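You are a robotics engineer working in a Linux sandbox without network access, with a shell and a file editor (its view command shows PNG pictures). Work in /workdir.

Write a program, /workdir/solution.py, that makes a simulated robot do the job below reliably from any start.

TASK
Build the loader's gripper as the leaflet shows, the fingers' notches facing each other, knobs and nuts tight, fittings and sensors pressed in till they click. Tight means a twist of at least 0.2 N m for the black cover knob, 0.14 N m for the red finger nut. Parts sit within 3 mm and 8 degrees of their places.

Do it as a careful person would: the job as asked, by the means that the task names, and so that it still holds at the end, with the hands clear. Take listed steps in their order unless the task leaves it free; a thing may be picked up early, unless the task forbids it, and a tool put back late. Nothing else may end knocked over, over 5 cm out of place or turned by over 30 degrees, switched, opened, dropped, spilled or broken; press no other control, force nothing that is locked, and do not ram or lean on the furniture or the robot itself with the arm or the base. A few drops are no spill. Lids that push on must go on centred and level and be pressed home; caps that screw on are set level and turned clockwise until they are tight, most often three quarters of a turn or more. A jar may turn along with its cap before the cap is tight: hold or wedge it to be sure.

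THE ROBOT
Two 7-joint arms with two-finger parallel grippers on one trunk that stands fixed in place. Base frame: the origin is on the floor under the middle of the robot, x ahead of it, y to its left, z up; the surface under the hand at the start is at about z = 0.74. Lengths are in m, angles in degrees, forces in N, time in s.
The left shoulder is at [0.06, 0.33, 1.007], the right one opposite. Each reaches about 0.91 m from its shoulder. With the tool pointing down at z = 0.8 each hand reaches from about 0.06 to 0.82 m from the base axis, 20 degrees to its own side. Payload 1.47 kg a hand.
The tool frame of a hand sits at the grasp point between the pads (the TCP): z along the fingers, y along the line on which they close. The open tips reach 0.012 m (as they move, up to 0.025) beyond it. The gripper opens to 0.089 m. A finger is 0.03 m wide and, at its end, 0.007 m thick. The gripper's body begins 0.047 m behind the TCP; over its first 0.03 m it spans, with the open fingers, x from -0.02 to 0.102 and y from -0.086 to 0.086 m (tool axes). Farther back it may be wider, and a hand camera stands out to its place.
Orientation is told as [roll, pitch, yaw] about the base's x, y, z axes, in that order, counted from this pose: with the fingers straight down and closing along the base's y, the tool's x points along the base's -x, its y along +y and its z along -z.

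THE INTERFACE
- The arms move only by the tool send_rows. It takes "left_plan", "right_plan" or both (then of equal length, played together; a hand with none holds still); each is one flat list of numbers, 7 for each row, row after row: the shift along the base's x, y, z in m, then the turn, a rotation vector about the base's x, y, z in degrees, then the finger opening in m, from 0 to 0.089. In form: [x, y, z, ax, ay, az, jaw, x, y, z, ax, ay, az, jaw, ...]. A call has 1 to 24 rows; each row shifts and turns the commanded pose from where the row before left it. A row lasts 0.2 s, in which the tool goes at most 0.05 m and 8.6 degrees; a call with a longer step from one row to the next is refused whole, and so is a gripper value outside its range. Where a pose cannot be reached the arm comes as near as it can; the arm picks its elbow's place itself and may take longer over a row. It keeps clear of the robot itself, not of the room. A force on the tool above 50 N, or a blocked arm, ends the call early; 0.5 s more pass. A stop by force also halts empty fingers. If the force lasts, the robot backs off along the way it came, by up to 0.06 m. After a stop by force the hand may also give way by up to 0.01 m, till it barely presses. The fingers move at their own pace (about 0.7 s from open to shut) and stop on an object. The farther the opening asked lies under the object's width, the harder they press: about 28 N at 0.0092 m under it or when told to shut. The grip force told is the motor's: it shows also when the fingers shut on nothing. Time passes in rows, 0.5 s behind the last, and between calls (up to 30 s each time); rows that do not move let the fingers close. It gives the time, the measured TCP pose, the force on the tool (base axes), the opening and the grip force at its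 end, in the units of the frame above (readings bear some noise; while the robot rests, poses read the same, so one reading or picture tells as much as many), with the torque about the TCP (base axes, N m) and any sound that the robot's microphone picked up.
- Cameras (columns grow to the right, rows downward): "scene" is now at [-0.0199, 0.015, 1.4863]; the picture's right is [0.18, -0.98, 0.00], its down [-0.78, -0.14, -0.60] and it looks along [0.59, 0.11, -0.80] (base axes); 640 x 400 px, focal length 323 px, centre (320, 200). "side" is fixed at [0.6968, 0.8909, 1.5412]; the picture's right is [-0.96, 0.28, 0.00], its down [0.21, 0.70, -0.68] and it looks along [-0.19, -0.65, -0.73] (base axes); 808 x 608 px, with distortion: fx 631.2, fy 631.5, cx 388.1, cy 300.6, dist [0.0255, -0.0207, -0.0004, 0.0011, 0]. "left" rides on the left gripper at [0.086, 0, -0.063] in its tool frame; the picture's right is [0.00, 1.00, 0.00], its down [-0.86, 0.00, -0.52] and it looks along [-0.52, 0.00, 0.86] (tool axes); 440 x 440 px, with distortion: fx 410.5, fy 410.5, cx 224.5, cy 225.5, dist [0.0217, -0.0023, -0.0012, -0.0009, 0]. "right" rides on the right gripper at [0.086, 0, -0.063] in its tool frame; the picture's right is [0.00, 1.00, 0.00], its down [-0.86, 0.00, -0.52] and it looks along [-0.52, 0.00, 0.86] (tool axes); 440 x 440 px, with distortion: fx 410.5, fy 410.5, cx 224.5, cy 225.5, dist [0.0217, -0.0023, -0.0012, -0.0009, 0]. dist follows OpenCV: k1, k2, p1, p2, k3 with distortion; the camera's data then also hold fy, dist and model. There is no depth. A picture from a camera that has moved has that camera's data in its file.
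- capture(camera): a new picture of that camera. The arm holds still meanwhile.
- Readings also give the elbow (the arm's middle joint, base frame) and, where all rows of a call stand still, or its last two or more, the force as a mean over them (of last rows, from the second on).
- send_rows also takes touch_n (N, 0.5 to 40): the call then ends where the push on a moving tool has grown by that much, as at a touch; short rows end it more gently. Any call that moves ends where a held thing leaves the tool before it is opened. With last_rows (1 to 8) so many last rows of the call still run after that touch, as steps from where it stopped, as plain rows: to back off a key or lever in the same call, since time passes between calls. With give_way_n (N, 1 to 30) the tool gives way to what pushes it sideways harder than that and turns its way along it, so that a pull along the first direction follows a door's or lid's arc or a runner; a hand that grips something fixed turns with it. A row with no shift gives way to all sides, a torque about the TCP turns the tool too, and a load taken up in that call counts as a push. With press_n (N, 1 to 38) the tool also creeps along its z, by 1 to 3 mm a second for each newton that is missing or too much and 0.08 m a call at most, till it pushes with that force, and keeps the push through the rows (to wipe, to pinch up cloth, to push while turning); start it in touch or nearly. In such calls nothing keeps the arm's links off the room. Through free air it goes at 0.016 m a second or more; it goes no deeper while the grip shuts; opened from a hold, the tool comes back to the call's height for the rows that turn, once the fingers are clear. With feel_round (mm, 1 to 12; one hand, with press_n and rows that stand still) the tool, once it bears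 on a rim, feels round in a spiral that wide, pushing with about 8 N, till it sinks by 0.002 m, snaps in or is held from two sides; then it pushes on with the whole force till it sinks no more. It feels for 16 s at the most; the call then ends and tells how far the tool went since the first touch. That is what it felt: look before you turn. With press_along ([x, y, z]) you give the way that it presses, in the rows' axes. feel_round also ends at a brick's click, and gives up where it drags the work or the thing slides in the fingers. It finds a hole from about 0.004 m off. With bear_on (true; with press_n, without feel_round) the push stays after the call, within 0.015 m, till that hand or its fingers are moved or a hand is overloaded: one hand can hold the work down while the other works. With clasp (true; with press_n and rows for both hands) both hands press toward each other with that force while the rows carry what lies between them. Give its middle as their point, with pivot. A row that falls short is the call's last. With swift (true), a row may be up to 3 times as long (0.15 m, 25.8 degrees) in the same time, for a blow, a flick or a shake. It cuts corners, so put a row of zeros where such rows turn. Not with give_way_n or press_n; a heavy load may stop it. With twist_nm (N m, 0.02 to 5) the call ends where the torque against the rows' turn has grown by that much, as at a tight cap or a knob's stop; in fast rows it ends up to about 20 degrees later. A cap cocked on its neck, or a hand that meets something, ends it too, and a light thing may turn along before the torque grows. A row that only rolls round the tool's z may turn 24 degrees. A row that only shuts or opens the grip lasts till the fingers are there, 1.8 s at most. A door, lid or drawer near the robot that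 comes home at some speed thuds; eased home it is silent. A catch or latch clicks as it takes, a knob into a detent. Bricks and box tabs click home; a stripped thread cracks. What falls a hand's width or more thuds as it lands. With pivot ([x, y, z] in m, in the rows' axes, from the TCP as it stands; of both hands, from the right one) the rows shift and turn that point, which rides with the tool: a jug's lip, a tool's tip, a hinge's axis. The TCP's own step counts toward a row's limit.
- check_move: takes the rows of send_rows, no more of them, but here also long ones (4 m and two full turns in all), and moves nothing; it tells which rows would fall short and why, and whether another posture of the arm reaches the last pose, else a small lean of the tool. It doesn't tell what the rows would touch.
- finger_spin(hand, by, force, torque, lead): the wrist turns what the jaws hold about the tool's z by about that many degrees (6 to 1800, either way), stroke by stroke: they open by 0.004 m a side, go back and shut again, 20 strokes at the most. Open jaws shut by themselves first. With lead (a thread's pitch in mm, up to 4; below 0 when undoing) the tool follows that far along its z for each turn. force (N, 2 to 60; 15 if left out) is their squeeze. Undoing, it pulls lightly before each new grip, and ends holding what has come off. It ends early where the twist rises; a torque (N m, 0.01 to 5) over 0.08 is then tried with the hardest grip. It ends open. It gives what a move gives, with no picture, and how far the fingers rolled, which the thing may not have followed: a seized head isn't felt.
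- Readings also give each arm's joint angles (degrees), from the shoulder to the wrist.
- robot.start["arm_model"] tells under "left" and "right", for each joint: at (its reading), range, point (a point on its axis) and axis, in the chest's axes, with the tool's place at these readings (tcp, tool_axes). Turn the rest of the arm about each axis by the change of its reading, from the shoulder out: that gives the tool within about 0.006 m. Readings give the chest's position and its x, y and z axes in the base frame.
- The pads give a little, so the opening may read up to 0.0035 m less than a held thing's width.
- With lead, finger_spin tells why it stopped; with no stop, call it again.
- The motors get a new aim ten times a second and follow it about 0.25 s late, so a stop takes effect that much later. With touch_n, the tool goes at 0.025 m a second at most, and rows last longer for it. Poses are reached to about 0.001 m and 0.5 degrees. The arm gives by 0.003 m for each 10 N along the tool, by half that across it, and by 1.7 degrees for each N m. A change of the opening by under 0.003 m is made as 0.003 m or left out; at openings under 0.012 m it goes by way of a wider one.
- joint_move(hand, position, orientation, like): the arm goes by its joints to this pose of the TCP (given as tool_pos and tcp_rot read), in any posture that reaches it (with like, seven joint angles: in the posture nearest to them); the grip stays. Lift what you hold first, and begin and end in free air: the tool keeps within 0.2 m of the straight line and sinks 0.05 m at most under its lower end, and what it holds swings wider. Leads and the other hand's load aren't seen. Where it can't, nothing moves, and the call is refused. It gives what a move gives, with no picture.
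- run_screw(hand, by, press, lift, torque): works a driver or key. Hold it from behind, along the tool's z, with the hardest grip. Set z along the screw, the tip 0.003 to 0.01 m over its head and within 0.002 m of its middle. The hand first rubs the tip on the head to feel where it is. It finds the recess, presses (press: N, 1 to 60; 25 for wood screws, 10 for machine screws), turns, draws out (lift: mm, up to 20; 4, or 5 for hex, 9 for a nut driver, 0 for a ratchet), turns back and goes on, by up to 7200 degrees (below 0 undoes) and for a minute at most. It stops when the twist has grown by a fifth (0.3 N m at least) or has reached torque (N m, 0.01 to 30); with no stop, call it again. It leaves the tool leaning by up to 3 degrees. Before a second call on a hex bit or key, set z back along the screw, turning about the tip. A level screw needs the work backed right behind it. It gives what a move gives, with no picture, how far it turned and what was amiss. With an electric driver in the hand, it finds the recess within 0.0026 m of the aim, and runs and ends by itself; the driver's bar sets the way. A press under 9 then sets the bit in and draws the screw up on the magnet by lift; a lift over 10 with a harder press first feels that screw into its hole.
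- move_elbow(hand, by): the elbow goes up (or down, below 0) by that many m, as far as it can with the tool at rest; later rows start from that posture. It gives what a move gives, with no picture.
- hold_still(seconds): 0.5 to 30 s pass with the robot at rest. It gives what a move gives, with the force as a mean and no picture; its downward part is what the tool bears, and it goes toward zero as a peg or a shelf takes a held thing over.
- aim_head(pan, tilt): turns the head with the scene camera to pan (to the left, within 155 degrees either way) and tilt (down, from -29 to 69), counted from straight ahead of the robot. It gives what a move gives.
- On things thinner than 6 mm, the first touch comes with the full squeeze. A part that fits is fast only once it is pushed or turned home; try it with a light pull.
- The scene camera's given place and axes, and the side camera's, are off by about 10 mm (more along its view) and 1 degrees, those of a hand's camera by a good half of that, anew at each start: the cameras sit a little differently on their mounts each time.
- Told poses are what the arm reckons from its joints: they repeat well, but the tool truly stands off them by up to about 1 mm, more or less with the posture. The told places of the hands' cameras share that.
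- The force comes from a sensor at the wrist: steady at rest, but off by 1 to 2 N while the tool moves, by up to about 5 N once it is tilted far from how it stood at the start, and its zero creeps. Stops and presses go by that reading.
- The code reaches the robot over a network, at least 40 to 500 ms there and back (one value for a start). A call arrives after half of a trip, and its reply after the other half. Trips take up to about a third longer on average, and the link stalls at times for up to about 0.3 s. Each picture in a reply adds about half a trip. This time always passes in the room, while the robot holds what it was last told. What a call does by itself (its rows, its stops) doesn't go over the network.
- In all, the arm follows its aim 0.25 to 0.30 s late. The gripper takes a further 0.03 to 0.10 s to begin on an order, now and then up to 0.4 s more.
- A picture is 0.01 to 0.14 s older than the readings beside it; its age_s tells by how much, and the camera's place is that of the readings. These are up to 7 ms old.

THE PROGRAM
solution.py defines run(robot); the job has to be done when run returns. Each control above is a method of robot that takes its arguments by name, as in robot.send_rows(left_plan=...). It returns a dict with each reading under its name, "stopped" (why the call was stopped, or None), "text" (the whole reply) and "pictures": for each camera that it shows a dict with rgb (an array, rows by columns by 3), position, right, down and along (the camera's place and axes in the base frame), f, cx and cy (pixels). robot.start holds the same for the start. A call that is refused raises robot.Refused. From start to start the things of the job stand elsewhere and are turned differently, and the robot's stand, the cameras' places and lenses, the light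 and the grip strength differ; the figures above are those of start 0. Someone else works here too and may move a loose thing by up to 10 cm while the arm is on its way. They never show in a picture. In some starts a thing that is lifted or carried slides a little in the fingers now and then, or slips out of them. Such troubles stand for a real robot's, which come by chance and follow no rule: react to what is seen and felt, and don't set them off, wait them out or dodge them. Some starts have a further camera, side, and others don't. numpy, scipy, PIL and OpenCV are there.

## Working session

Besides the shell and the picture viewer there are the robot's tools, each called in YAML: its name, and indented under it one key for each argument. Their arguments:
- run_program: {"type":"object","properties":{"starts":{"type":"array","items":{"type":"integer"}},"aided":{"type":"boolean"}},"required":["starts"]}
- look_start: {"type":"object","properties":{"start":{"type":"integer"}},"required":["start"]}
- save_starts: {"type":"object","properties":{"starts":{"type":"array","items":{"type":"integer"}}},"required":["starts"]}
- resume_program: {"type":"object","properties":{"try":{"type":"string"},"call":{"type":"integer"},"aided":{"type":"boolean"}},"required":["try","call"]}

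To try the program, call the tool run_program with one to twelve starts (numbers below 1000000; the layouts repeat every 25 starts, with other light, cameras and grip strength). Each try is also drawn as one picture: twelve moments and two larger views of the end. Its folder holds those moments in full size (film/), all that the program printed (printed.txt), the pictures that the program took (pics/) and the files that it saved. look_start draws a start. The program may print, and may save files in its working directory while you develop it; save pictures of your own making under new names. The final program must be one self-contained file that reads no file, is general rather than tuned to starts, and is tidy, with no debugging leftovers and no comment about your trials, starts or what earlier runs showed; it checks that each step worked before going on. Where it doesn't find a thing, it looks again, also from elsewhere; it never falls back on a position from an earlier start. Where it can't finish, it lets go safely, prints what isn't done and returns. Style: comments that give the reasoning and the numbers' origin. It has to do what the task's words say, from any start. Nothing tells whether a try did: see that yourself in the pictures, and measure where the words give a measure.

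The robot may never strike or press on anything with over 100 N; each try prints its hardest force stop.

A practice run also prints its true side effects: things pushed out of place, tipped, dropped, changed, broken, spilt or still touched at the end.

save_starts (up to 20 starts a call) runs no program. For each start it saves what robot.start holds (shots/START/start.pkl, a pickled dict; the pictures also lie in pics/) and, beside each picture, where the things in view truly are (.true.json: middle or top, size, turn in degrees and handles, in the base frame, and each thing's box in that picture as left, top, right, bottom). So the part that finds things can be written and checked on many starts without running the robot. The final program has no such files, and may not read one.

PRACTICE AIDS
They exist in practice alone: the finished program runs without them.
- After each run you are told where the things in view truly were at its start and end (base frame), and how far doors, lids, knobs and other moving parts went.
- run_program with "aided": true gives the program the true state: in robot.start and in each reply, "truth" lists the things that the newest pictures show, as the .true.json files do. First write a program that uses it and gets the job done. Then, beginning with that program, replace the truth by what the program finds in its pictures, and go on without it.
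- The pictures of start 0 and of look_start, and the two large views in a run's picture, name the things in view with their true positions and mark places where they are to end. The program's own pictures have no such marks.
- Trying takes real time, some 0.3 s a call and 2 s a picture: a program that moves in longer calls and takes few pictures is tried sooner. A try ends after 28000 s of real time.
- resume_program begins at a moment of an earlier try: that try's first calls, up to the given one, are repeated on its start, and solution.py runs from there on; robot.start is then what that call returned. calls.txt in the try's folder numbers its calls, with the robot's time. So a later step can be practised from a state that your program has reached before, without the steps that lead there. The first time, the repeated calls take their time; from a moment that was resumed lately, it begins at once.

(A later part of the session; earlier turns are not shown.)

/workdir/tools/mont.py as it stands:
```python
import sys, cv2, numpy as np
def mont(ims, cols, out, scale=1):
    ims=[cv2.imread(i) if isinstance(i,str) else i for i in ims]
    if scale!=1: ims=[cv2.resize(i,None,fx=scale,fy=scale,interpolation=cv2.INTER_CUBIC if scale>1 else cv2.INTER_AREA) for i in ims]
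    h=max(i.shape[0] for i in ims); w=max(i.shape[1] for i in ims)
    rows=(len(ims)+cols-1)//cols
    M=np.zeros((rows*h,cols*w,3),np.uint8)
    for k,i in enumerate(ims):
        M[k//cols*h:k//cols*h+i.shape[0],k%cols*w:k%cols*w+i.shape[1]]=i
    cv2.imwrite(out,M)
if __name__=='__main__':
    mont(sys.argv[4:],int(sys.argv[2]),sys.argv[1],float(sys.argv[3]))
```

```bash
cd /workdir && sed -n 260,640p src/80_job.py
```

```text
        """Measures how the part lies in the fingers; True if it has slid since the last look.

        Flat pads leave it three ways to slide: along their two sides, and by turning between
        them. One camera misjudges distance by a millimetre or two, but by the same in each
        look; so the first look, at which the part still lies where it was, notes that bias.
        """
        load, shape = arm.load, arm.load.kind.shape
        pads, known = arm.tool @ pose((0, 0, tip_reach(load.width) - 6 * MM)), arm.tool @ load.local
        sliding, slid = (4, 0.5, 4, 0.2, 4, 0.2), False
        if load.bias is None:
            T = fit(view, shape, known, pads, (1, 1.5, 0.3, 0.2, 0.2, 0.4), 2.5 * MM)
            support = support_of(view, shape, T)[0]
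            load.bias = inverse(fit(view, shape, T, pads, sliding, 2 * MM)) @ T
        else:
            T = fit(view, shape, known, pads, (0.2, 0.3, 0.2, 0.1, 0.1, 0.1), 1 * MM)
            support = support_of(view, shape, T)[0]
            starts = [(0, 0, z, 0, pitch, 0) for z in (0, 4) for pitch in (0, -8, 8)]
            starts += [(*(shift @ pads[:3, :3] / MM * (1, 0, 1)), 0, 0, 0) for shift in slides(view, shape, known, 0.01)]
            better, free = best_fit(view, shape, known, pads, sliding, 2 * MM, starts)
            change = inverse(pads) @ free @ load.bias @ inverse(known) @ pads  #DEV
            log("    free", load.kind.name, support, better, change[:3, 3] * 1000, turn_vector(change[:3, :3]), "SLID" * bool(better > support + 0.15))  #DEV
            # A slide of 1 mm takes about half of the edges off their places; chance gains far less.
            if better > support + 0.15:
                T, support, slid = free @ load.bias, better, True
        change = inverse(pads) @ T @ inverse(known) @ pads  #DEV
        log("    load", load.kind.name, support, change[:3, 3] * 1000, turn_vector(change[:3, :3]))  #DEV
        log_fit(view, load.kind, T)  #DEV
        if support < 0.4:
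            raise Trouble(f"it does not show how the {load.kind.name} lies in the fingers")
        load.local = inverse(arm.tool) @ T
        return slid

    def see_place(self, arm, view, step):
        """Gives the error of the arm's own reckoning, as the body shows it; updates the step's rack."""
        scene, body = self.scene, self.scene.body
        held = [(arm.load.kind.shape, arm.tool @ arm.load.local)] if arm.load else []
        frame = pose(step.place(scene)[:3, 3])
        seen = fit(view, BODY.shape, body.pose, frame, (1, 1, 0.7, 0.15, 0.15, 0.2), 2.5 * MM, scene.solids([body]) + held)
        error = seen @ inverse(body.pose)
        log("    error", (apply(error, frame[:3, 3]) - frame[:3, 3]) * 1000, turn_vector(error[:3, :3]), support_of(view, BODY.shape, seen, scene.solids([body]) + held))  #DEV
        log_fit(view, BODY, seen)  #DEV
        if step.parent:
            # A rack slides along its slot at a touch, and takes along what sits on its post.
            rack = step.parent.thing
            riders = [other.thing for other in self.steps if other.parent is step.parent and other.thing]
            stack = Stack([(thing.kind.shape, inverse(rack.pose) @ thing.pose) for thing in [rack] + riders])
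            others, T = scene.solids([rack] + riders, error) + held, error @ rack.pose
            starts = [(x, 0, 0, 0, 0, 0) for x in (0, -2.5, 2.5)]
            support, T = best_fit(view, stack, T, T, (1.5, 0.7, 0, 0, 0, 0.5), 2 * MM, starts, others)
            move = inverse(error) @ T @ inverse(rack.pose)
            for thing in [rack] + riders:
                thing.pose = move @ thing.pose
            T = fit(view, RACK.shape, T, T, (0.4, 0.4, 0, 0, 0, 0.2), 0.7 * MM, scene.solids([rack], error) + held)
            log("    rack", support, (inverse(error @ rack.pose) @ T)[:3, 3] * 1000, "at", (inverse(step.parent.place(scene)) @ inverse(error) @ T)[:3, 3] * 1000)  #DEV
            log_fit(view, RACK, T)  #DEV
            rack.pose = inverse(error) @ T
        return error

    # ---- handling

    def pick(self, thing, plan):
        arm, grasp, kind = plan.arm, plan.grasp, thing.kind
        self.make_way(arm)
        tool = thing.pose @ grasp.taking
        tips = apply(tool, hand_points(grasp.width, grasp.width)[0])[:, 2].min()
        gap = max(0.03, apply(thing.pose, kind.skin)[:, 2].max() + 0.012 - tips)
        self.travel(arm, raised(tool, gap), grasp.opening)
        view = arm.look()  #DEV
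        support, T = self.scene.refit(view, thing)  #DEV
        support, T = self.scene.refit(arm.look(), thing)  #FINAL
        log("    pregrasp", kind.name, support, (T - thing.pose)[:3, 3] * 1000, yaw_of(T) - yaw_of(thing.pose))  #DEV
        log_fit(view, kind, T)  #DEV
        if support < 0.45 or apart(T, thing.pose)[0] > 5 * MM:
            raise Trouble(f"the {kind.name} is no longer where it was seen")
        thing.pose, tool = T, T @ grasp.taking
        arm.move(arm.corrected(raised(tool, 0.012)), 0.01)
        if arm.move(arm.corrected(tool), 2 * MM, touch_n=5):
            if arm.tool[2, 3] > tool[2, 3] + 2 * MM:
                self.scene.misses.append(tool)
                raise Trouble(f"a finger met something beside the {kind.name}")
            arm.rise(0.7 * MM)
        arm.set_jaw(grasp.width - FIRM)
        if not -5 * MM < arm.width - grasp.width < 2 * MM + 4 * MM * (not plan.final):
            self.scene.misses.append(tool)
            raise Trouble(f"the fingers missed the {kind.name}")
        self.scene.things.remove(thing)
        if kind is COVER and 0.01 < thing.middle[2] - self.scene.level < 0.025:
            self.scene.things.append(Thing(TRESTLE, flat_pose(*thing.middle[:2], self.scene.level, yaw_of(T)), fixed=True))
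        arm.load = Load(kind, inverse(arm.tool) @ tool @ inverse(grasp.local), arm.width, T)
        if plan.final:
            self.see_load(arm, arm.look())

    def let_go(self, arm):
        load, arm.load = arm.load, None
        arm.set_jaw(load.width + RELEASE + 1.5 * MM)
        self.scene.things.append(Thing(load.kind, arm.tool @ load.local))
        return self.scene.things[-1]

    def set_down(self, arm, goal):
        tool = goal @ inverse(arm.load.local)
        if apart(arm.aim, tool)[0] > 0.005:
            self.travel(arm, raised(tool, 0.018))
            arm.move(raised(tool, -8 * MM), 1.5 * MM, touch_n=3)
        self.let_go(arm).pose = goal
        arm.rise(0.04)

    def lower_in(self, arm, step, tool):
        """Lowers the part from just over its mouth; True if it gets as deep as it should."""
        arm.move(raised(tool, step.mouth + 3.5 * MM), 5 * MM)
        if self.see_load(arm, arm.look()):
            return False
        end = arm.corrected(tool)
        enough = step.mouth - 0.8 * MM if step.twist else step.drop + 2.5 * MM
        # A light touch finds the seat. Mouths have lead-ins 2 mm wide, down which a firmer push guides the part.
        for push in (4, 10):
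            rows, height = [], arm.aim[2, 3] - tool[2, 3]
            while height > -2 * MM:
                # A stop takes 0.25 s to act, so the rows are short wherever a touch is likely.
                height -= 3 * MM if step.drop + 5.5 * MM < height < step.mouth - 6 * MM else 0.8 * MM
                rows.append(raised(end, height))
            arm.play(rows, touch_n=push)
            log("    left", push, (arm.tool - tool)[:3, 3] @ tool[:3, :3] * 1000 * (1, 1, 0), (arm.tool - tool)[2, 3] * 1000, arm.force)  #DEV
            if arm.tool[2, 3] - tool[2, 3] < enough:
                return True
        return False

    def insert(self, arm, step):
        """Brings the part that the arm holds into its place; gives the tool's pose with the part fully home."""
        hover = step.top + (0.022 if step.parent else 0.014)
        self.travel(arm, raised(step.seat(self.scene) @ inverse(arm.load.local), hover))
        arm.clicked = False
        # Later tries go a lead-in's width to each side.
        for aside in ((0, 0), (0, 0), (-2, 0), (2, 0), (0, 2), (0, -2)):
            view = arm.look()
            self.see_load(arm, view)
            error = self.see_place(arm, view, step)
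            tool = error @ step.seat(self.scene) @ inverse(arm.load.local)
            tool = shifted(tool, turn((0, 0, yaw_of(tool))) @ (*aside, 0) * MM)
            arm.move(raised(tool, step.top + 8 * MM), 8 * MM)
            if self.lower_in(arm, step, tool):
                return tool
            arm.rise(tool[2, 3] + hover - arm.aim[2, 3])
        raise Trouble(f"the {step.name} does not go in")

    def screw(self, arm, step, seated):
        """Runs a knob or nut down its stud, stroke by stroke, and tightens it. The fingers end open round it."""
        load, arm.load = arm.load, None
        grip, lead = step.kind.grips[0], THREAD_LEAD[step.kind]
        # Across the pads the part is centred, whatever the camera says.
        axis = apply(arm.tool, load.local[:3, 3] * (abs(load.local[0, 3]) > 1.5 * MM, 0, 1))
        axis[2] = (seated @ load.local)[2, 3] + grip.middle[2] - grip.depth + tip_reach(grip.width)
        height = arm.tool[2, 3] - seated[2, 3]

        def clockwise(start, angles):
            return [flat_pose(*axis, -angle) @ pose(-axis) @ start for angle in angles]

        def room():
            return 168 - arm.kinematics.sense * arm.joints[6]

        def regrip():
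            """Back by whole lobes of the knob, and toward where the stud pulled the hand."""
            axis[:2] += np.clip(0.1 * arm.force[:2], -1, 1) * MM
            arm.set_jaw(load.width + CLEAR)
            arm.aim = raised(arm.aim, (arm.tool - arm.aim)[2, 3])  # rolling rows follow the thread by themselves
            upright = pose(axis + max(height, 0) * UP, tool_axes(yaw_of(arm.tool) + 180))
            arm.move(upright)
            arm.play(clockwise(upright, -22.5 * np.arange(1, 2 * int((335 - room()) / 45) + 1)))
            arm.set_jaw(load.width - LIGHT)
            if arm.width < load.width - 3 * MM:
                raise Trouble(f"the {step.name} is no longer between the fingers")

        for stroke in range(16):  # about 7 strokes of 315 degrees bring it down
            before = arm.joints[6]
            pace = 15 if stroke else 8  # the first grip may be askew, and only a pure roll may go fast
            if room() < 30 or not arm.play(clockwise(arm.aim, np.arange(pace, room(), pace)), twist_nm=0.08):
                height -= lead * abs(arm.joints[6] - before) / 360
                regrip()
                continue
            height -= lead * abs(arm.joints[6] - before) / 360
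            if room() < 70:
                regrip()
            # The sensor's zero is off by a few hundredths, so the aim is half as much again as is asked for.
            arm.set_jaw(load.width - FIRM)
            twists = []
            while len(twists) < 12 and max(twists, default=0) < 1.5 * step.twist:
                arm.play(clockwise(arm.aim, (2, 4)))
                twists.append(arm.moment[2])
            arm.set_jaw(load.width + CLEAR)
            log("    twists", np.array(twists), arm.moment[2], "height", height * 1000, stroke)  #DEV
            if max(twists) - arm.moment[2] > 1.15 * step.twist:
                return
            regrip()
        raise Trouble(f"the {step.name} does not get tight")

    def centre_slide(self, arm, step):
        """With the fingers round its nut, pushes a rack back to the middle of its slot."""
        place = step.parent.place(self.scene)
        for _ in range(3):
            self.see_place(arm, arm.look(), step)
            off = (step.parent.thing.pose - place)[:3, 3] @ place[:3, 0]
            if abs(off) < 1.3 * MM:
                return
            log("    centring", off * 1000)  #DEV
            arm.set_jaw(step.kind.grips[0].width - LIGHT)
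            arm.move(shifted(arm.aim, -off * place[:3, 0]), 1 * MM)
            arm.set_jaw(step.kind.grips[0].width + CLEAR)

    def press(self, arm, step, error):
        """Presses on the part's top with the shut fingers till it clicks: plugs need up to 30 N."""
        top = apply(error @ step.place(self.scene), (0, 0, step.kind.shape.bounds()[1, 2]))
        options = [pose(top - axes[:, 2] * tip_reach(0), axes) for axes in
                   [tool_axes(yaw_of(self.scene.body.pose) + yaw) for yaw in range(0, 360, 15)]]
        heights = self.scene.heights(without=step.thing)
        tool = options[np.argmin(heights.crowding(options, 0.0, 0.0) + arm.kinematics.strain(options))]
        self.travel(arm, raised(tool, 0.014), 0.0)
        arm.move(arm.corrected(tool), 1 * MM, touch_n=3)
        for _ in range(10):
            if arm.clicked or arm.force[2] > 34 or arm.tool[2, 3] < tool[2, 3] - 4 * MM:
                break
            arm.move(raised(arm.aim, -3 * MM), 1 * MM)  # about 7 N more
        log("    pressed", arm.clicked, (arm.tool[2, 3] - tool[2, 3]) * 1000, arm.force)  #DEV
        arm.move(raised(tool, 0.03), 0.01)
        if not arm.clicked:
            raise Trouble(f"the {step.name} did not click")

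    def examine(self, arm, view, step):
        """How the view shows the step's part: the support, its pose, and the arm's error."""
        error = self.see_place(arm, view, step)
        seat, shape = error @ step.seat(self.scene), step.kind.shape
        others = self.scene.solids([step.thing], error)
        # It sits on its guide, so a miss is mostly one of height or lean. Only a rack is free to slide.
        slack = (2, 2, 0.5, 1, 1, 2) if step.kind is RACK else (0.6, 0.6, 2, 2, 2, 5)
        starts = [(0, 0, z, 0, 0, 0) for z in np.arange(0, step.mouth / MM + 2, 4)]
        starts += [(0, 0, 0, 0, 0, yaw) for yaw in (-20, 20) if step.kind in (KNOB, FITTING)]
        support, T = best_fit(view, shape, seat, pose(apply(seat, step.kind.middle)), slack, 2.5 * MM, starts, others)
        off = inverse(seat) @ T  #DEV
        log("    sits", step.name, support, off[:3, 3] * 1000, turn_vector(off[:3, :3]))  #DEV
        log_fit(view, step.kind, T)  #DEV
        return support, inverse(error) @ T, error

    def confirm(self, arm, step, higher=0.0):
        """Checks that the part sits in its place, or up to so much higher; gives the arm and its error.

        A doubt is settled from a second point of view. If the part does not sit, it counts as loose again.
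        """
        thing, view = step.thing, arm and arm.look()
        for pitches in (None, (5, 15, 25), (25, 15)):
            if pitches:
                arm, view = self.view_of([arm] if arm else self.arms, thing.middle, 0.18, pitches)
            elif not arm:
                continue
            support, T, error = self.examine(arm, view, step)
            seat = step.seat(self.scene)
            shift = apply(T, thing.kind.middle) - apply(seat, thing.kind.middle)
            lean = np.degrees(np.arccos(min(1.0, T[:3, 2] @ seat[:3, 2])))
            if support > 0.55 and np.linalg.norm(shift[:2]) < 2.5 * MM and shift[2] < 2.5 * MM + higher and lean < 6:
                if thing.kind is RACK:
                    thing.pose = flat_pose(*T[:2, 3], seat[2, 3], yaw_of(T))
                return arm, error, T
        thing.pose, thing.fixed, step.thing = T, False, None
        if support < 0.55:
            self.scene.things.remove(thing)
        raise Trouble(f"the {step.name} does not sit in its place")

    # ---- the steps

    def fetch(self, step):
        """Takes a part for the step, by way of other spots if need be; gives the arm that holds it."""
        for _ in range(4):
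            thing, plan = self.locate(step)
            log("  plan", plan.arm.hand, plan.final, plan.cost, tilt_of(thing.pose @ plan.grasp.taking), plan.goal[:3, 3], plan.grasp.opening)  #DEV
            self.pick(thing, plan)
            if plan.final:
                step.alike = inverse(step.place(self.scene)) @ plan.goal
                return plan.arm
            self.set_down(plan.arm, plan.goal)
        raise Trouble(f"the {step.kind.name} could not be brought within reach")

    def take_on_stud(self, step):
        """Grips a knob or nut anew whose screwing was broken off; gives the arm and its pose when home."""
        _, _, T = self.confirm(None, step, step.mouth)
        thing, heights = step.thing, self.scene.heights(without=step.thing)
        thing.pose = T = flat_pose(*T[:3, 3], yaw_of(T))
        plan = best_move(self.arms, T, grasps_of(self.scene, step.kind, T, heights), [T], heights, step.lean)
        if not plan.arm:
            raise Trouble(f"there is no room to grip the {step.name}")
        self.pick(thing, plan)
        return plan.arm, raised(plan.arm.tool, step.seat(self.scene)[2, 3] - T[2, 3])

    def mount(self, step):
        """Does a step, or what is left of it."""
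        arm = None
        if not step.thing or step.twist:
            if step.thing:
                arm, seated = self.take_on_stud(step)
            else:
                arm = self.fetch(step)
                seated = self.insert(arm, step)
            step.thing = Thing(step.kind, step.seat(self.scene), fixed=True)
            self.scene.things.append(step.thing)
            if step.twist:
                self.screw(arm, step, seated)
                if step.parent:
                    self.centre_slide(arm, step)
            else:
                self.scene.things.remove(self.let_go(arm))
            arm.rise(0.045)
        if step.clicks:
            arm, error, _ = self.confirm(arm, step, step.drop + 2 * MM)
            self.press(arm, step, error)
        self.confirm(arm, step)
        step.done = True

    def recover(self):
        """Brings both hands, empty, into free air."""
        for arm in self.arms:
            load = arm.load
            if load and arm.width > load.width - 3 * MM:
                self.set_down(arm, load.origin)
            elif load:
                arm.load = None
                log("SLIP", load.kind.name, arm.tool[:3, 3], load.origin[:3, 3])  #DEV
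                self.scene.fallen.append((load.kind, apply(arm.tool @ load.local, load.kind.middle)))
            elif arm.jaw < arm.width - 2 * MM:
                arm.set_jaw(arm.width + CLEAR)
            if self.scene and arm.tool[2, 3] < self.scene.level + 0.15:
                arm.rise(0.04)
            arm.move_by_joints(arm.tool, arm.joints)  # this sets the commanded pose anew

    def persist(self, action, *arguments):
        """Tries an action up to five times."""
        for attempt in range(5):
            try:
                if attempt:
                    self.recover()
                    while self.scene and self.scene.fallen:
                        self.search(*self.scene.fallen.pop())
                return action(*arguments)
            except (Trouble, self.robot.Refused) as trouble:
                print(f"Trouble: {trouble}")
                log("TROUBLE", trouble)  #DEV
        raise Trouble("five tries have failed")

    def search(self, kind, spot):
        self.look_over(self.arms, spot, 0.3)
        for pitch in (0, 10): self.view_of(self.arms, (*spot[:2], self.scene.level), 0.25, (pitch, 20), self.arms[0].tool @ flat_pose(0, 0, 0, 90 * pitch / 10))  #DEV

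    def build(self):
        if not dev_restore(self): self.persist(self.survey)  #DEV
        self.persist(self.survey)  #FINAL
        for step in self.steps:
            if step.thing: step.done = True; continue  #DEV
            dev_save(self, step)  #DEV
            self.persist(self.mount, step)

    def finish(self):
        """Lets go and draws the hands back, come what may, and tells what is not done."""
        try:
            if not all(step.done for step in self.steps):
                self.recover()
            for arm in self.arms:
                self.park(arm)
        except (Trouble, self.robot.Refused) as trouble:
            print(f"Trouble while drawing back: {trouble}")
        left = [step.name for step in self.steps if not step.done]
        print(f"Not done: {', '.join(left)}." if left else "The gripper is built.")


def run(robot):
    job = Job(robot)
    try:
        job.build()
    except Trouble as trouble:
        print(f"Giving up: {trouble}")
    job.finish()
```

```bash
cd /workdir && cat tools/dev.py tools/brief.sh tools/rows.sh tools/truth.py; ls runs/018_start12 | head -40; for s in 11 12 13 14 15 16 17 18 19 20 22 23; do echo "== $s"; grep -E "TROUBLE|SLIP|SLID|refused" runs/018_start$s/log.txt | cut -c1-200; done
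```

```text
import glob, json, sys, os, pickle, time
for _f in sorted(glob.glob('/workdir/src/*.py')): exec(compile(open(_f).read(),_f,'exec'),globals())
sys.path.insert(0,'/workdir/tools')
from mont import mont
np.set_printoptions(precision=3,suppress=True,linewidth=200)
def loadpic(p):
    d=json.load(open(p[:-4]+'.json')); d['rgb']=cv2.imread(p)[:,:,::-1].copy(); return d
def draw(view,items,k=2,crop=None):
    im=cv2.resize(view.rgb[:,:,::-1],None,fx=k,fy=k,interpolation=cv2.INTER_CUBIC); al=[]
    for shape,T,*o in items:
        px=visible_edges(view,shape,T,*o)[2]; al.append(px)
        for u in px: cv2.circle(im,tuple(np.round(((u+.5)*k-.5)*8).astype(int)),6,(255,0,255),-1,cv2.LINE_AA,3)
    if crop:
        c=((np.concatenate(al).min(0)+np.concatenate(al).max(0))/2*k).astype(int)
        im=cv2.getRectSubPix(im,(crop,crop),(float(c[0]),float(c[1])))
    return im
def measure(views,make,dims,T,free=(0,1,5),fixed=(),mount=None,reaches=(8,6,4,3,2,1.5,1.5,1.5),intr=False,others=(),quiet=False):
    """joint fit of dims, pose and (optionally) the mount"""
    names=[k for k in dims if k not in fixed]; dims=dict(dims); counts=[]; oc=Shape.count
    def build(d,rec):
        it=iter(counts)
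        if rec: counts.clear()
        def cnt(self,l):
            if rec: counts.append(oc(self,l)); return counts[-1]
            return next(it)
        Shape.count=cnt; s=make(type('D',(),d)); Shape.count=oc; return s
    for reach in reaches:
        s0=build(dims,1); ds=[build({**dims,k:dims[k]+.01},0) for k in names]; Js=[];rs=[];ws=[]
        for v in views:
            if mount is not None: v.pose=v.told@mount
            seen,P,px,n=visible_edges(v,s0,T,others); off,w=find_edges(v,px,n,reach); eye=apply(inverse(T),v.eye); cols=[]
            for s in ds: cols.append(v.project(apply(T,s.edges(eye)[0][seen])))
            for i in free: cols.append(v.project(apply(nudged(T,np.eye(6)[i]*.01),P)))
            if mount is not None:
                for i in range(6): cols.append(v.project(apply(T,P),nudged(v.pose,np.eye(6)[i]*.01)))
                if intr: cols.append(px+(px-v.centre)*1e-4)
            Js.append(np.array([((c-px)*n).sum(1)*100 for c in cols]).T); rs.append(off); ws.append(w)
        J=np.concatenate(Js);r=np.concatenate(rs);w0=np.concatenate(ws); x=np.zeros(J.shape[1])
        for it in range(8):
            w=w0/(1+((r-J@x)/(reach*.3))**2); x=np.linalg.solve(J.T@(J*w[:,None])+.3*np.eye(len(x)),J.T@(w*r))
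        for k,d in zip(names,x): dims[k]+=d
        six=np.zeros(6); six[list(free)]=x[len(names):len(names)+len(free)]; T=nudged(T,six)
        if mount is not None:
            mount=nudged(mount,x[len(names)+len(free):][:6])
            if intr:
                for v in views: v.focal=v.focal*(1+x[-1]*.01)
    if not quiet:
        print({k:round(float(v),2) for k,v in dims.items()}); print('pose',T[:3,3]*1000,round(yaw_of(T),2),'rms',np.sqrt((w*(r-J@x)**2).sum()/w.sum()).round(2))
        if mount is not None: print('mount',mount[:3,3]*1000,turn_vector(mount[:3,:3]),views[0].focal)
    return dims,T,mount,build(dims,1)
def fingers_open(v):
    m=np.zeros((440,440),np.uint8); cv2.fillPoly(m,[np.array([[0,295],[45,295],[75,380],[60,440],[0,440]]),np.array([[440,295],[400,295],[368,380],[385,440],[440,440]])],1); v.blocked=m>0; return v
def run_views(d):
    out=[]; f=open(d+'/views.pkl','rb'); recs=[]
    while True:
        try: recs.append(pickle.load(f))
        except EOFError: break
    files=sorted([p for p in glob.glob(d+'/pics/*.png') if ('_left' in p or '_right' in p) and '/000_' not in p],key=lambda p:int(os.path.basename(p).split('_')[0]))
    for r,p in zip(recs,files[len(files)-len(recs):] if len(files)>len(recs) else files):
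        v=View(loadpic(p),r['mount'],r['width']); v.rec=r; v.file=p; v.number=r['n']; out.append(v)
    return out
PAL=dict(mat=(0,90,0),grey=(128,128,128),light=(255,255,255),dark=(60,0,60),wood=(60,110,150),red=(0,0,255),orange=(0,128,255),brass=(0,255,255),blue=(255,80,0))
def labels(m):
    im=np.zeros(m['mat'].shape+(3,),np.uint8)
    for k,c in PAL.items(): im[m[k]]=c
    return im
def load_state(f):
    st=pickle.loads(__import__('zlib').decompress(open(f,'rb').read())); kinds={k.name:k for k in globals().values() if isinstance(k,Kind)}
    sc=Scene(st['things'][0][1]); sc.relief=st['relief']/1000
    for name,T,merit,fixed,i in st['things'][1:]:
        t=Thing(kinds[name],T,merit); t.fixed=fixed; t.step=i; sc.things.append(t)
    return sc,st
NAMES={'brass pinion':'pinion','slotted cover':'cover','rack slide':'rack','blue riser block':'riser','notched finger':'notched finger','black cover knob':'knob','red finger nut':'nut','brass air fitting':'fitting','orange jaw sensor':'sensor'}
KINDS={k.name:k for k in list(globals().values()) if isinstance(k,Kind)}
def run_fits(d):
    f=open(d+'/fits.pkl','rb'); out={}
    while True:
        try: n,k,T=pickle.load(f); out.setdefault(n,[]).append((KINDS[k],T))
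        except EOFError: return out
def show(d,nums,cols=3,k=1.0,out='v/a.png',plain=False):
    vs={v.number:v for v in run_views(d) if v.number in nums}; F=run_fits(d); ims=[]
    for n in nums:
        fs=[] if plain else F.get(n,[])
        im=draw(vs[n],[(a.shape,T,[(b.shape,U) for b,U in fs if b is not a]) for a,T in fs],k) if fs else cv2.resize(vs[n].rgb[:,:,::-1],None,fx=k,fy=k,interpolation=cv2.INTER_CUBIC)
        cv2.putText(im,str(n),(4,16),0,.6,(0,255,255),1); ims.append(im)
    while len(ims)%cols: ims.append(ims[0]*0)
    cv2.imwrite(out,np.vstack([np.hstack(ims[i:i+cols]) for i in range(0,len(ims),cols)]))
#!/bin/bash
# brief.sh rundir [from-step-pattern]
awk -v p="${2:-STEP}" '$0~"^STEP" && $0~p {on=1} on' $1/log.txt | grep -v -e '^      seen' -e ' pic ' -e '^    #' | sed -E 's/([0-9]\.[0-9]{2})[0-9]+/\1/g; s/ +/ /g'
#!/bin/bash
# rows.sh rundir from to
awk -v a=$2 -v b=$3 '/^    #/{n=substr($1,2)+0; if(n>=a&&n<=b&&$2!="pic")print}' $1/log.txt | sed -E "s/ +/ /g; s/stopped in row ([0-9]+) \((left|right) hand\):/STOP \1/; s/the force on the tool changed by as much.*/touch/; s/ \[[-0-9 ]+ ([-0-9]+)\]( |$)/ j7=\1 /; s/\[ /[/g" | cut -c1-${4:-190}
import json,glob
def truth(s):
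    out={}
    for f in glob.glob(f'/workdir/shots/{s}/pics/*.true.json'):
        for t in json.load(open(f))['things']:
            out[(t['name'],tuple(t['centre']))]=t
    return sorted(out.values(),key=lambda t:t['name'])
calls.txt
film
film.png
fits.pkl
log.txt
pics
printed.txt
solution.py
state0.z
state1.z
state2.z
views.pkl
== 11
TROUBLE no way was found to take a notched finger
== 12
TROUBLE the rack slipped out of the fingers
SLIP rack [0.3316 0.1839 0.8511] [0.3315 0.1845 0.74  ]
TROUBLE a pose is out of reach
TROUBLE a pose is out of reach
TROUBLE a pose is out of reach
TROUBLE a pose is out of reach
TROUBLE a pose is out of reach
== 13
TROUBLE the fitting is no longer where it was seen
== 14
TROUBLE the left arm fell short
== 15
    free riser 0.2724 0.8606 [ 0.0597 -0.1501 -2.0883] [0.0078 0.2687 0.0086] SLID
TROUBLE no way was found to take a fitting
TROUBLE no way was found to take a fitting
TROUBLE no way was found to take a fitting
TROUBLE no way was found to take a fitting
TROUBLE no way was found to take a fitting
== 16
TROUBLE a pose is out of reach
== 17
== 18
TROUBLE the fitting is no longer where it was seen
TROUBLE the right arm fell short
TROUBLE the right arm was stopped: stopped in row 10 (right hand): the arm was blocked (forearm on something outside); the commanded pose is now the measured one
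TROUBLE there is no clear way
TROUBLE there is no clear way
TROUBLE there is no clear way
== 19
== 20
TROUBLE the rack is no longer where it was seen
    free cover 0.1553 0.9363 [-0.0439 -0.0859  5.1742] [-0.0001  0.0092  0.2335] SLID
    free notched finger 0.4748 0.8597 [-0.6115 -0.1217  1.8403] [-0.0236  3.3867  0.0028] SLID
TROUBLE there is no clear way
TROUBLE no way was found to take a fitting
TROUBLE no way was found to take a fitting
TROUBLE no way was found to take a fitting
TROUBLE no way was found to take a fitting
TROUBLE no way was found to take a fitting
== 22
== 23
TROUBLE the rack slipped out of the fingers
SLIP rack [0.4928 0.429  0.8193] [0.4925 0.4296 0.74  ]
TROUBLE the cover slipped out of the fingers
SLIP cover [0.6377 0.1882 0.8629] [0.6689 0.5062 0.754 ]
TROUBLE no way was found to take a cover
TROUBLE no way was found to take a cover
TROUBLE no way was found to take a cover
TROUBLE no way was found to take a cover
```

```bash
cd /workdir && cat runs/018_start12/printed.txt | head -30; awk '/^STEP 1 /{on=1} on' runs/018_start12/log.txt | grep -v '^      seen' | sed -E 's/ +/ /g' | cut -c1-230 | head -120
```

```text
Trouble: the rack slipped out of the fingers
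Trouble: a pose is out of reach
Trouble: a pose is out of reach
Trouble: a pose is out of reach
Trouble: a pose is out of reach
Trouble: a pose is out of reach
Giving up: five tries have failed
Not done: right rack, cover, left knob, right knob, left riser, right riser, left notched finger, right notched finger, left nut, right nut, left fitting, right fitting, left sensor, right sensor.
STEP 1 left rack at #62 call 61 real 247
 #63 t=134.6 r 9 [345.3 140.4 904.2] [0.1, 31.1, -120.0] e [-0.5 0.9 0.6] F [ 0.1 0. -0.1] Mz 0.02 w 0.0888 [ 54 6 5 135 1 8 -2]
 #64 pic right
 plan right True 0.05827 1.708e-06 [ 0.6204 -0.0474 0.7762] 0.026
 #65 t=136.9 r 4 [331.9 185.1 832.5] [0.1, -0.1, -110.2] e [-0.5 0.2 0.5] F [ 0.1 0.1 -0.3] Mz 0.02 w 0.0255 [59 30 3 99 -2 51 -6]
 #66 pic right
 pregrasp rack 0.8631 [-0.8372 -0.3954 0. ] -0.1955
 #67 t=138.5 r 4 [332.1 185.3 800.5] [0.0, 0.0, -110.7] e [0. 0.9 0.4] F [-0.1 0. 0. ] Mz 0.01 w 0.0255 [ 59 33 3 100 -2 47 -6]
 #68 t=140.6 r 7 {'touch_n': 5} [332. 184.3 788. ] [0.0, 0.0, -110.7] e [ 0.5 0.7 -0.1] F [0. 0. 0.] Mz 0.01 w 0.0255 [ 59 34 3 100 -3 45 -5]
 #69 t=141.6 r 1 [331.7 184.5 789. ] [0.0, 0.0, -110.7] e [0.2 0.9 0.9] F [-1. 0.1 0.5] Mz 0 w 0.014 [ 59 34 3 100 -3 46 -6]
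 #70 pic right
 load rack 0.8519 [ 0.0261 0.863 -0.283 ] [-0.1269 -0.0251 0.4295]
 #71 t=143.2 r 4 [331.6 183.9 851.1] [0.0, 0.1, -110.7] e [0.1 0.3 0.4] F [-0.3 0. -0.2] Mz 0.01 w 0.0012 [59 28 4 99 -2 53 -6] stopped in row 4 (right hand): the held thing left the tool; the commanded pose is now the measured on
TROUBLE the rack slipped out of the fingers
 #72 t=144.1 l joints [-28. -44. -7. 148. 15. 51. -41.] [ 379.7 499.7 1062. ] [-0.3, 30.9, 179.8] e [-0.1 0.2 0.3] F [ 0.1 -0.1 -0.2] Mz 0 w 0.0888 [-28 -44 -7 148 15 51 -41]
SLIP rack [0.3316 0.1839 0.8511] [0.3315 0.1845 0.74 ]
 #73 t=145.4 r 3 [331.5 183.8 890.8] [0.0, 0.0, -110.7] e [-0.1 -0.1 -0.3] F [0.1 0.4 0. ] Mz 0 w 0.0012 [58 25 4 96 -2 59 -6]
 #74 t=146.2 r joints [58. 25. 4. 96. -2. 59. -6.] [331.5 183.8 890.8] [0.0, 0.0, -110.7] e [0. 0. 0.] F [-0.1 -0.2 -0.1] Mz 0 w 0.0012 [58 25 4 96 -2 59 -6]
 #75 t=148.3 r 5 [346.6 134.9 942.1] [-0.1, 31.0, -120.1] e [ 0.1 -0.2 0.4] F [ 0.1 0.1 -0.1] Mz 0 w 0.0888 [ 54 1 4 134 3 15 -4]
 #76 pic right
 #77 t=153.6 r 18 [ 379.1 -500.2 1061.1] [0.1, 31.2, 180.0] e [-0.4 -0.2 -0.6] F [ 0.9 -0.1 0. ] Mz 0.02 w 0.0888 [ -2 -50 -28 149 -10 49 -21]
 #78 t=154.9 r joints [-28. -44. -7. 148. 15. 51. -42.] [ 379.6 -499.9 1062. ] [0.1, 31.1, -179.9] e [0.1 0.1 0.3] F [0.3 0.2 0. ] Mz 0 w 0.0888 [-28 -44 -7 148 16 50 -42]
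 #79 t=157.8 l 10 [409.9 170.6 891.2] [0.0, 0.0, 179.8] e [-0.1 0.1 0.1] F [0.1 0. 0.1] Mz 0.01 w 0.0888 [-10 -12 34 141 9 50 17]
 #80 t=159.4 l joints [ 25. -10. -0. 141. 0. 49. 25.] [410.7 170.2 891.4] [0.0, 0.0, 179.9] e [ 0.7 -0.3 0.3] F [0.1 0.1 0. ] Mz 0.01 w 0.0888 [ 24 -10 0 141 0 49 24]
 #81 pic left
 #82 t=163.0 l 12 [367.2 153.6 896.4] [0.0, 10.1, 89.8] e [ 0.3 -0.5 0.2] F [0.1 0. 0. ] Mz 0 w 0.0888 [ 37 -20 -12 151 7 45 -69]
 #83 pic left
 #84 t=167.0 l 14 [ 379.5 499.9 1062.6] [-0.1, 31.1, 180.0] e [-0. -0.1 0.9] F [ 0.3 0. -0.1] Mz 0.01 w 0.0888 [-12 -47 -20 149 0 49 -29]
 #85 t=171.6 r 19 [345.2 143.8 904.4] [0.2, 31.2, -120.1] e [0. 0.7 0.7] F [ 0.6 -0.3 -0.5] Mz 0.05 w 0.0888 [ 29 7 29 134 -13 8 9]
 #86 t=173.0 r joints [ 58. 6. 1. 135. 3. 8. -4.] [345.4 143.5 904. ] [-0.1, 31.1, -120.2] e [0.2 0.4 0.3] F [-0.1 0.3 0.3] Mz 0.01 w 0.0888 [ 56 6 2 135 2 8 -3]
 #87 pic right
 plan right True 0.05241 0 [ 0.6204 -0.0474 0.7762] 0.026
 #88 t=175.3 r 4 [332.1 193.7 832.2] [-0.1, 0.1, -113.3] e [0.3 0.7 0.2] F [ 0.1 0.2 -0.1] Mz 0 w 0.0255 [60 31 4 97 -2 52 -3]
 #89 pic right
 pregrasp rack 0.8656 [-0.7667 -0.8101 0. ] -0.07289
 #90 t=177.0 r 4 [330.9 191.6 799.9] [-0.1, 0.0, -113.4] e [ 0.1 -0. -0.2] F [-0.1 -0.2 -0.1] Mz 0.02 w 0.0255 [59 34 4 99 -2 48 -3]
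 #91 t=179.0 r 7 {'touch_n': 5} [331.1 192.2 787.7] [-0.1, 0.1, -113.4] e [ 0.1 -0.1 -0.4] F [-0.2 0.1 -0.2] Mz 0.01 w 0.0255 [59 35 4 99 -3 46 -2]
 #92 t=180.1 r 1 [331.1 192.4 788. ] [-0.2, 0.1, -113.3] e [ 0.1 0.1 -0.1] F [-0.2 0.1 -0.2] Mz 0.04 w 0.014 [59 35 4 99 -3 46 -2]
 #93 pic right
 load rack 0.7641 [-0.1678 0.5979 -0.214 ] [-0.0407 0.0206 0.1154]
 #94 t=181.8 r 4 [331.6 192.5 849.5] [-0.2, 0.1, -113.4] e [ 0.7 0.3 -0.3] F [ 0. 0. -2.9] Mz 0.01 w 0.014 [59 30 4 96 -2 54 -3]
 #95 t=185.6 r 16 [621.2 -46.1 866. ] [-0.4, 0.1, 179.8] e [ 0.4 0.7 -0. ] F [ 0.1 -0.1 -2.3] Mz 0 w 0.014 [ 37 37 -14 83 10 61 21]
 #96 pic right
 free rack 0.7889 0.8029 [-0.5099 0.0073 1.0933] [ 0.0564 -1.0657 -0.0349] 
 load rack 0.7889 [0.1051 0.103 0.058 ] [-0.0354 -0.0243 0.0232]
 error [-1.9245 -0.1297 -0.0964] [-0.0727 -0.0186 -0.0171] (np.float64(0.7647471656763003), 523)
 #97 t=187.1 r 1 [618.6 -46.8 859.9] [-0.4, 0.0, 179.9] e [-0.1 -0. -0.1] F [-0.1 0.2 -2.9] Mz 0.01 w 0.014 [ 37 37 -14 84 10 60 21]
 #98 t=188.7 r 5 [619.2 -46.6 839.8] [-0.4, 0.1, 179.9] e [0.5 0.2 0.3] F [-0.3 -0.1 -2.9] Mz 0.01 w 0.014 [ 37 38 -14 85 10 58 21]
 #99 pic right
 free rack 0.7998 0.8009 [-0.137 -0.2396 0.2726] [ 0.0732 -0.4418 -0.0155] 
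 load rack 0.7998 [ 0.0583 -0.1409 -0.0115] [-0.0184 -0.0257 0.0191]
 #100 t=194.0 r 20 {'touch_n': 4} [618.3 -47. 824. ] [-0.2, 0.0, 179.9] e [ 0.1 -0.2 2.7] F [-0.1 0.5 -1.7] Mz 0.03 w 0.014 [ 37 40 -13 86 10 56 21] stopped in row 20 (right hand): the force on the tool changed by as much as was a
 left 4 [-0.3863 0.2617 0. ] -0.01283 [-0.1 0.5 -1.7]
 #101 t=195.1 r 1 [618.7 -46.8 823.6] [-0.3, 0.1, 179.7] e [ 0.4 0.2 -0.4] F [-0.1 0.2 0. ] Mz 0 w 0.0216 [ 37 40 -13 86 10 56 21]
 #102 t=196.5 r 4 [618.5 -47.3 868.8] [-0.2, 0.1, 179.7] e [ 0.2 -0.3 -0.2] F [ 0.3 -0.2 -0.5] Mz 0.01 w 0.0216 [ 37 36 -14 84 9 61 22]
 #103 pic right
 error [-2.102 -0.2463 -0.0653] [-0.0771 -0.0293 0.0091] (np.float64(0.7996221591749636), 539)
 sits left rack 0.8988 [-0.2995 0.0153 -0.0226] [ 0.2114 -0.0074 -0.07 ]
STEP 2 right rack at #103 call 102 real 298
 #104 t=199.3 r 6 [558.2 161.6 904.3] [-0.3, 31.2, 149.4] e [0.3 0.3 0.7] F [ 0.4 -0.3 0.1] Mz 0.03 w 0.0888 [ 70 52 -29 62 -9 66 86]
 #105 pic right
 plan right True 1.168 8.538e-07 [ 0.6191 -0.1534 0.7762] 0.026
TROUBLE a pose is out of reach
 #106 t=201.7 l joints [-12. -47. -20. 149. -0. 49. -29.] [ 380. 499.5 1063. ] [-0.1, 31.1, 179.9] e [ 0.5 -0.4 0.4] F [ 0.3 -0.1 -0.4] Mz 0.01 w 0.0888 [-12 -47 -20 148 0 49 -29]
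 #107 t=202.5 r joints [ 70. 52. -29. 62. -9. 66. 86.] [558.6 162.1 904.3] [-0.1, 31.1, 149.5] e [0.5 0.3 0.6] F [ 0.4 0. -0.3] Mz 0 w 0.0888 [ 70 52 -29 62 -9 66 86]
 #108 t=208.3 r 23 [611.1 106.6 903.9] [-0.1, 31.0, -60.3] e [0.7 0.5 0.3] F [-0.3 -0.3 -0.4] Mz -0.02 w 0.0888 [ 18 56 24 51 12 75 -91]
 #109 pic right
 plan right True 1.301 1.207e-06 [ 0.6191 -0.1534 0.7762] 0.026
TROUBLE a pose is out of reach
 #110 t=210.6 l joints [-12. -47. -20. 148. -0. 49. -29.] [ 380. 499.5 1063. ] [-0.1, 31.1, 179.9] e [0. 0. 0.] F [ 0.2 -0.3 -0.4] Mz 0.02 w 0.0888 [-12 -47 -20 148 0 49 -29]
 #111 t=211.5 r joints [ 18. 56. 24. 51. 12. 75. -91.] [611.2 106.5 903.7] [-0.1, 30.9, -60.3] e [ 0.1 -0. -0.3] F [-0.3 -0.4 -0.3] Mz -0.02 w 0.0888 [ 18 56 24 51 12 75 -91]
 #112 t=213.0 r 2 [603.8 103.1 903.2] [0.0, 30.8, -74.8] e [ 0.5 0.2 -0.4] F [-0.8 -0.1 -0.5] Mz -0.03 w 0.0888 [ 15 45 23 72 16 57 -82]
 #113 pic right
 plan right True 1.299 0 [ 0.6191 -0.1534 0.7762] 0.026
TROUBLE a pose is out of reach
 #114 t=215.6 l joints [-12. -47. -20. 148. -0. 49. -29.] [ 380.5 499.4 1063.2] [-0.1, 31.1, 179.9] e [ 0.5 -0.1 0.2] F [-0.1 -0.4 -0.4] Mz 0.03 w 0.0888 [-12 -47 -20 148 0 49 -29]
 #115 t=216.7 r joints [ 15. 45. 23. 72. 16. 57. -82.] [603.6 103.2 904.1] [0.1, 30.8, -74.7] e [-0.1 0. 0.2] F [-0.3 0.1 -0.3] Mz -0.01 w 0.0888 [ 15 45 23 72 16 57 -82]
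 #116 t=222.9 r 22 [556.8 162.5 903.1] [0.0, 31.1, 150.1] e [-0.5 -0.4 -0.5] F [ 0.3 0.2 -0.2] Mz -0.02 w 0.0888 [ 69 51 -26 63 -12 65 86]
 #117 pic right
 plan right True 1.184 1.207e-06 [ 0.6191 -0.1534 0.7762] 0.026
TROUBLE a pose is out of reach
 #118 t=225.1 l joints [-12. -47. -20. 148. -0. 49. -29.] [ 380.4 499.3 1063.4] [-0.1, 31.1, 179.9] e [-0.1 -0.1 0.2] F [ 0.1 0. -0.3] Mz 0 w 0.0888 [-12 -47 -20 148 0 49 -29]
 #119 t=226.0 r joints [ 69. 51. -26. 63. -12. 65. 86.] [556.9 162.5 903.3] [-0.1, 31.1, 150.1] e [0. 0.3 0.2] F [ 0.2 0.1 -0.7] Mz 0 w 0.0888 [ 69 51 -26 63 -12 65 86]
 #120 t=231.6 r 23 [610.5 106. 903.5] [0.1, 30.7, -59.9] e [-0. -0.1 -0.1] F [ 0.2 -0.2 -0.3] Mz 0.02 w 0.0888 [ 17 56 26 52 10 74 -91]
 #121 pic right
 plan right True 1.299 0 [ 0.6191 -0.1534 0.7762] 0.026
TROUBLE a pose is out of reach
 #122 t=233.8 l joints [-12. -47. -20. 148. -0. 49. -29.] [ 380.4 499.3 1063.4] [-0.1, 31.1, 179.9] e [0. 0. 0.] F [ 0.2 -0.2 -0.3] Mz 0.01 w 0.0888 [-12 -47 -20 148 0 49 -29]
 #123 t=234.7 r joints [ 17. 56. 26. 52. 10. 74. -91.] [610.3 106. 903. ] [0.0, 30.7, -60.1] e [ 0.1 -0.1 -0.3] F [-0.3 0. -0.3] Mz 0 w 0.0888 [ 17 56 26 52 10 74 -91]
 #124 t=239.3 r 19 [ 378.5 -499.6 1061.1] [0.4, 31.1, -179.8] e [-1. 0.4 -0.6] F [ 0.5 0.6 -0.3] Mz -0.04 w 0.0888 [-31 -44 -5 148 18 51 -44]
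```

```bash
cd /workdir && for s in 15 20 23 11; do echo "== $s"; ls runs/018_start$s/*.z | wc -l; grep -n -E "^STEP|TROUBLE" runs/018_start$s/log.txt | tail -8 | cut -c1-120; done; grep -n -B3 -A40 "SLIP cover" runs/018_start23/log.txt | grep -v '      seen' | sed -E 's/ +/ /g' | cut -c1-200 | head -50
```

```text
== 15
14
653:STEP 11 right nut at #396 call 395 real 844
749:STEP 12 left fitting at #473 call 472 real 1017
814:STEP 13 right fitting at #519 call 518 real 1097
815:TROUBLE no way was found to take a fitting
876:TROUBLE no way was found to take a fitting
937:TROUBLE no way was found to take a fitting
998:TROUBLE no way was found to take a fitting
1060:TROUBLE no way was found to take a fitting
== 20
14
694:STEP 11 right nut at #431 call 430 real 928
778:STEP 12 left fitting at #495 call 494 real 1093
842:STEP 13 right fitting at #540 call 539 real 1187
843:TROUBLE no way was found to take a fitting
902:TROUBLE no way was found to take a fitting
961:TROUBLE no way was found to take a fitting
1020:TROUBLE no way was found to take a fitting
1079:TROUBLE no way was found to take a fitting
== 23
4
189:STEP 2 right rack at #80 call 79 real 257
203:TROUBLE the rack slipped out of the fingers
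249:STEP 3 cover at #118 call 117 real 300
267:TROUBLE the cover slipped out of the fingers
285:TROUBLE no way was found to take a cover
379:TROUBLE no way was found to take a cover
473:TROUBLE no way was found to take a cover
568:TROUBLE no way was found to take a cover
== 11
16
497:TROUBLE no way was found to take a notched finger
603:STEP 9 right notched finger at #348 call 347 real 749
637:STEP 10 left nut at #366 call 365 real 780
725:STEP 11 right nut at #435 call 434 real 948
810:STEP 12 left fitting at #500 call 499 real 1120
873:STEP 13 right fitting at #544 call 543 real 1215
920:STEP 14 left sensor at #575 call 574 real 1277
965:STEP 15 right sensor at #604 call 603 real 1326
265- #129 t=217.7 l 3 [669.2 506.8 817.1] [0.2, 0.1, -92.3] e [0.3 0.1 0.7] F [ 0.1 0.1 -2.1] Mz 0 w 0.058 [-16 41 0 84 0 55 72]
266- #130 t=222.8 l 24 [637.7 188.2 862.9] [0.0, 0.0, 111.4] e [ 4.1 11.3 0.4] F [-0.1 0.2 -0.4] Mz 0.01 w 0.0464 [-14 35 35 93 -22 59 -41] stopped in row 24 (left hand): the held thing left the tool;
267-TROUBLE the cover slipped out of the fingers
268:SLIP cover [0.6377 0.1882 0.8629] [0.6689 0.5062 0.754 ]
269- #131 t=224.2 l 3 [637.4 188. 902.6] [0.0, 0.0, 111.6] e [-0.3 -0.2 -0.3] F [-0.1 0.1 -0.3] Mz 0 w 0.0464 [-14 32 36 90 -20 64 -42]
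270- #132 t=225.0 l joints [-14. 32. 36. 90. -20. 64. -42.] [637.3 188. 902.2] [0.1, 0.0, 111.6] e [-0.1 0. -0.4] F [ 0.1 0.1 -0.2] Mz 0 w 0.0464 [-14 32 36 90 -20 64 -42]
271- #133 t=225.8 r joints [-28. -44. -8. 148. 15. 51. -41.] [ 379.7 -500.4 1061.8] [0.0, 30.9, 180.0] e [ 0.4 -0.1 0.3] F [-0.3 -1. -0.8] Mz 0.08 w 0.0888 [-28 -44 -8 148 15 51 -41]
272- #134 t=229.0 l 8 [598.6 197.9 941.9] [-0.2, 31.2, 165.1] e [ 0.7 -1.2 0.2] F [-0.1 -0.2 -0.2] Mz 0.02 w 0.0888 [-19 2 33 132 -2 15 0]
273- #135 t=231.2 l joints [ 14. 2. 0. 132. 3. 15. -4.] [598.3 199.1 941.8] [-0.2, 31.1, 165.0] e [ 0.4 -0. 0.1] F [-0.2 -0.2 -0.4] Mz 0.02 w 0.0888 [ -4 2 17 132 0 14 -2]
274- #136 pic left
280- #137 t=235.4 l 5 [679. 177.6 890.8] [-0.2, -0.1, 165.1] e [ 0.1 0.2 -0.3] F [0.1 0.2 0. ] Mz -0.01 w 0.0888 [ 5 38 13 77 -9 66 4]
281- #138 pic left
282- #139 t=239.2 l 13 [633.4 172.7 896.1] [0.1, 10.1, 75.1] e [ 0.4 -0.1 -0.2] F [ 0.4 0.2 -0.2] Mz -0.01 w 0.0888 [-15 32 34 91 -8 62 -86]
283- #140 t=240.6 l joints [ 10. 28. 3. 92. 10. 62. -98.] [633.4 173.4 896.5] [-0.1, 9.9, 74.9] e [0.4 0.6 0.2] F [ 0.1 0.4 -0.1] Mz -0.01 w 0.0888 [ 10 28 3 92 10 62 -98]
284- #141 pic left
285-TROUBLE no way was found to take a cover
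286- #142 t=242.2 l joints [ 10. 28. 3. 92. 10. 62. -98.] [633.1 173. 896.2] [-0.1, 9.9, 74.8] e [-0.3 0.2 -0.5] F [ 0.3 0.4 -0.4] Mz -0.01 w 0.0888 [ 10 28 3 92 10 62 -98]
287- #143 t=242.9 r joints [-28. -44. -8. 148. 15. 51. -41.] [ 379.2 -500.4 1062.2] [-0.1, 30.9, 180.0] e [-0.5 0. 0.4] F [-0.3 -0.8 -0.8] Mz 0.06 w 0.0888 [-28 -44 -8 148 15 51 -41]
288- #144 t=246.6 l 15 [ 379. 500. 1061.8] [0.1, 31.1, -180.0] e [-0.4 0. 0.1] F [ 0.1 -0.1 -0.5] Mz 0.02 w 0.0888 [-24 -45 -10 148 12 50 -39]
289- #145 pic left
290- #146 t=249.0 l 8 [ 710. 500. 1061.6] [-0.1, 30.8, 179.8] e [ 0.6 0. -0.2] F [-0.2 -0.2 -0.7] Mz 0.02 w 0.0888 [-15 17 -2 92 13 43 -24]
291- #147 pic left
292- #148 t=251.1 l 6 [ 709.8 279.5 1061.3] [-0.1, 31.0, -179.9] e [ 0.3 -0.5 -0.4] F [-0.3 -0.3 -0.4] Mz 0.03 w 0.0888 [ 4 12 1 99 -5 38 8]
293- #149 pic left
294- #150 t=253.3 l 5 [ 709.8 59.8 1061.2] [-0.2, 30.9, 179.9] e [ 0.3 -0.2 -0.5] F [ 0. -0.1 -0.7] Mz 0.02 w 0.0888 [ 24 25 2 80 -19 49 35]
295- #151 pic left
296- #152 t=255.8 l 8 [ 378.9 60.7 1061.1] [0.1, 31.2, 179.8] e [-0.5 0.7 -0.6] F [-0.1 -0.1 -0.5] Mz 0.01 w 0.0888 [ 36 -29 12 137 -21 51 58]
297- #153 pic left
298- #154 t=257.7 l 5 [ 379.2 280.7 1061.5] [0.2, 31.2, -179.9] e [-0.3 0.7 -0.2] F [-0.2 0. -0.6] Mz 0.02 w 0.0888 [ 29 -59 -12 155 -25 55 30]
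299- #155 pic left
300- #156 t=260.2 l 5 [ 379.5 499.9 1061.8] [0.0, 31.1, 180.0] e [ 0.1 -0.1 0.1] F [-0.2 -0.1 -0.4] Mz 0 w 0.0888 [ 22 -64 -42 146 -36 59 0]
301- #157 t=262.8 l joints [-28. -44. -7. 148. 15. 51. -42.] [ 379. 499.9 1061.5] [-0.1, 30.9, 179.8] e [-0.4 -0.1 -0.2] F [-0.1 -0.4 -0.6] Mz 0.03 w 0.0888 [-28 -44 -8 148 15 51 -42]
302- #158 pic right
303- #159 t=266.0 r 8 [ 709. -501.1 1062.1] [0.1, 31.1, -180.0] e [-0.4 -1.1 0.4] F [-0.1 -0.7 -0.8] Mz 0.06 w 0.0888 [-18 16 2 92 12 42 -24]
304- #160 pic right
305- #161 t=268.7 r 6 [ 709.3 -281.1 1061.7] [-0.1, 31.0, -179.9] e [-0.1 -1.1 0. ] F [-0.2 -0.9 -0.8] Mz 0.07 w 0.0888 [ 1 12 4 99 -5 39 8]
306- #162 pic right
307- #163 t=271.2 r 5 [ 710.1 -61.6 1061.3] [-0.2, 30.9, -180.0] e [ 0.7 -1.6 -0.4] F [-0.1 -0.7 -0.7] Mz 0.06 w 0.0888 [ 21 25 6 80 -20 49 36]
308- #164 pic right
```

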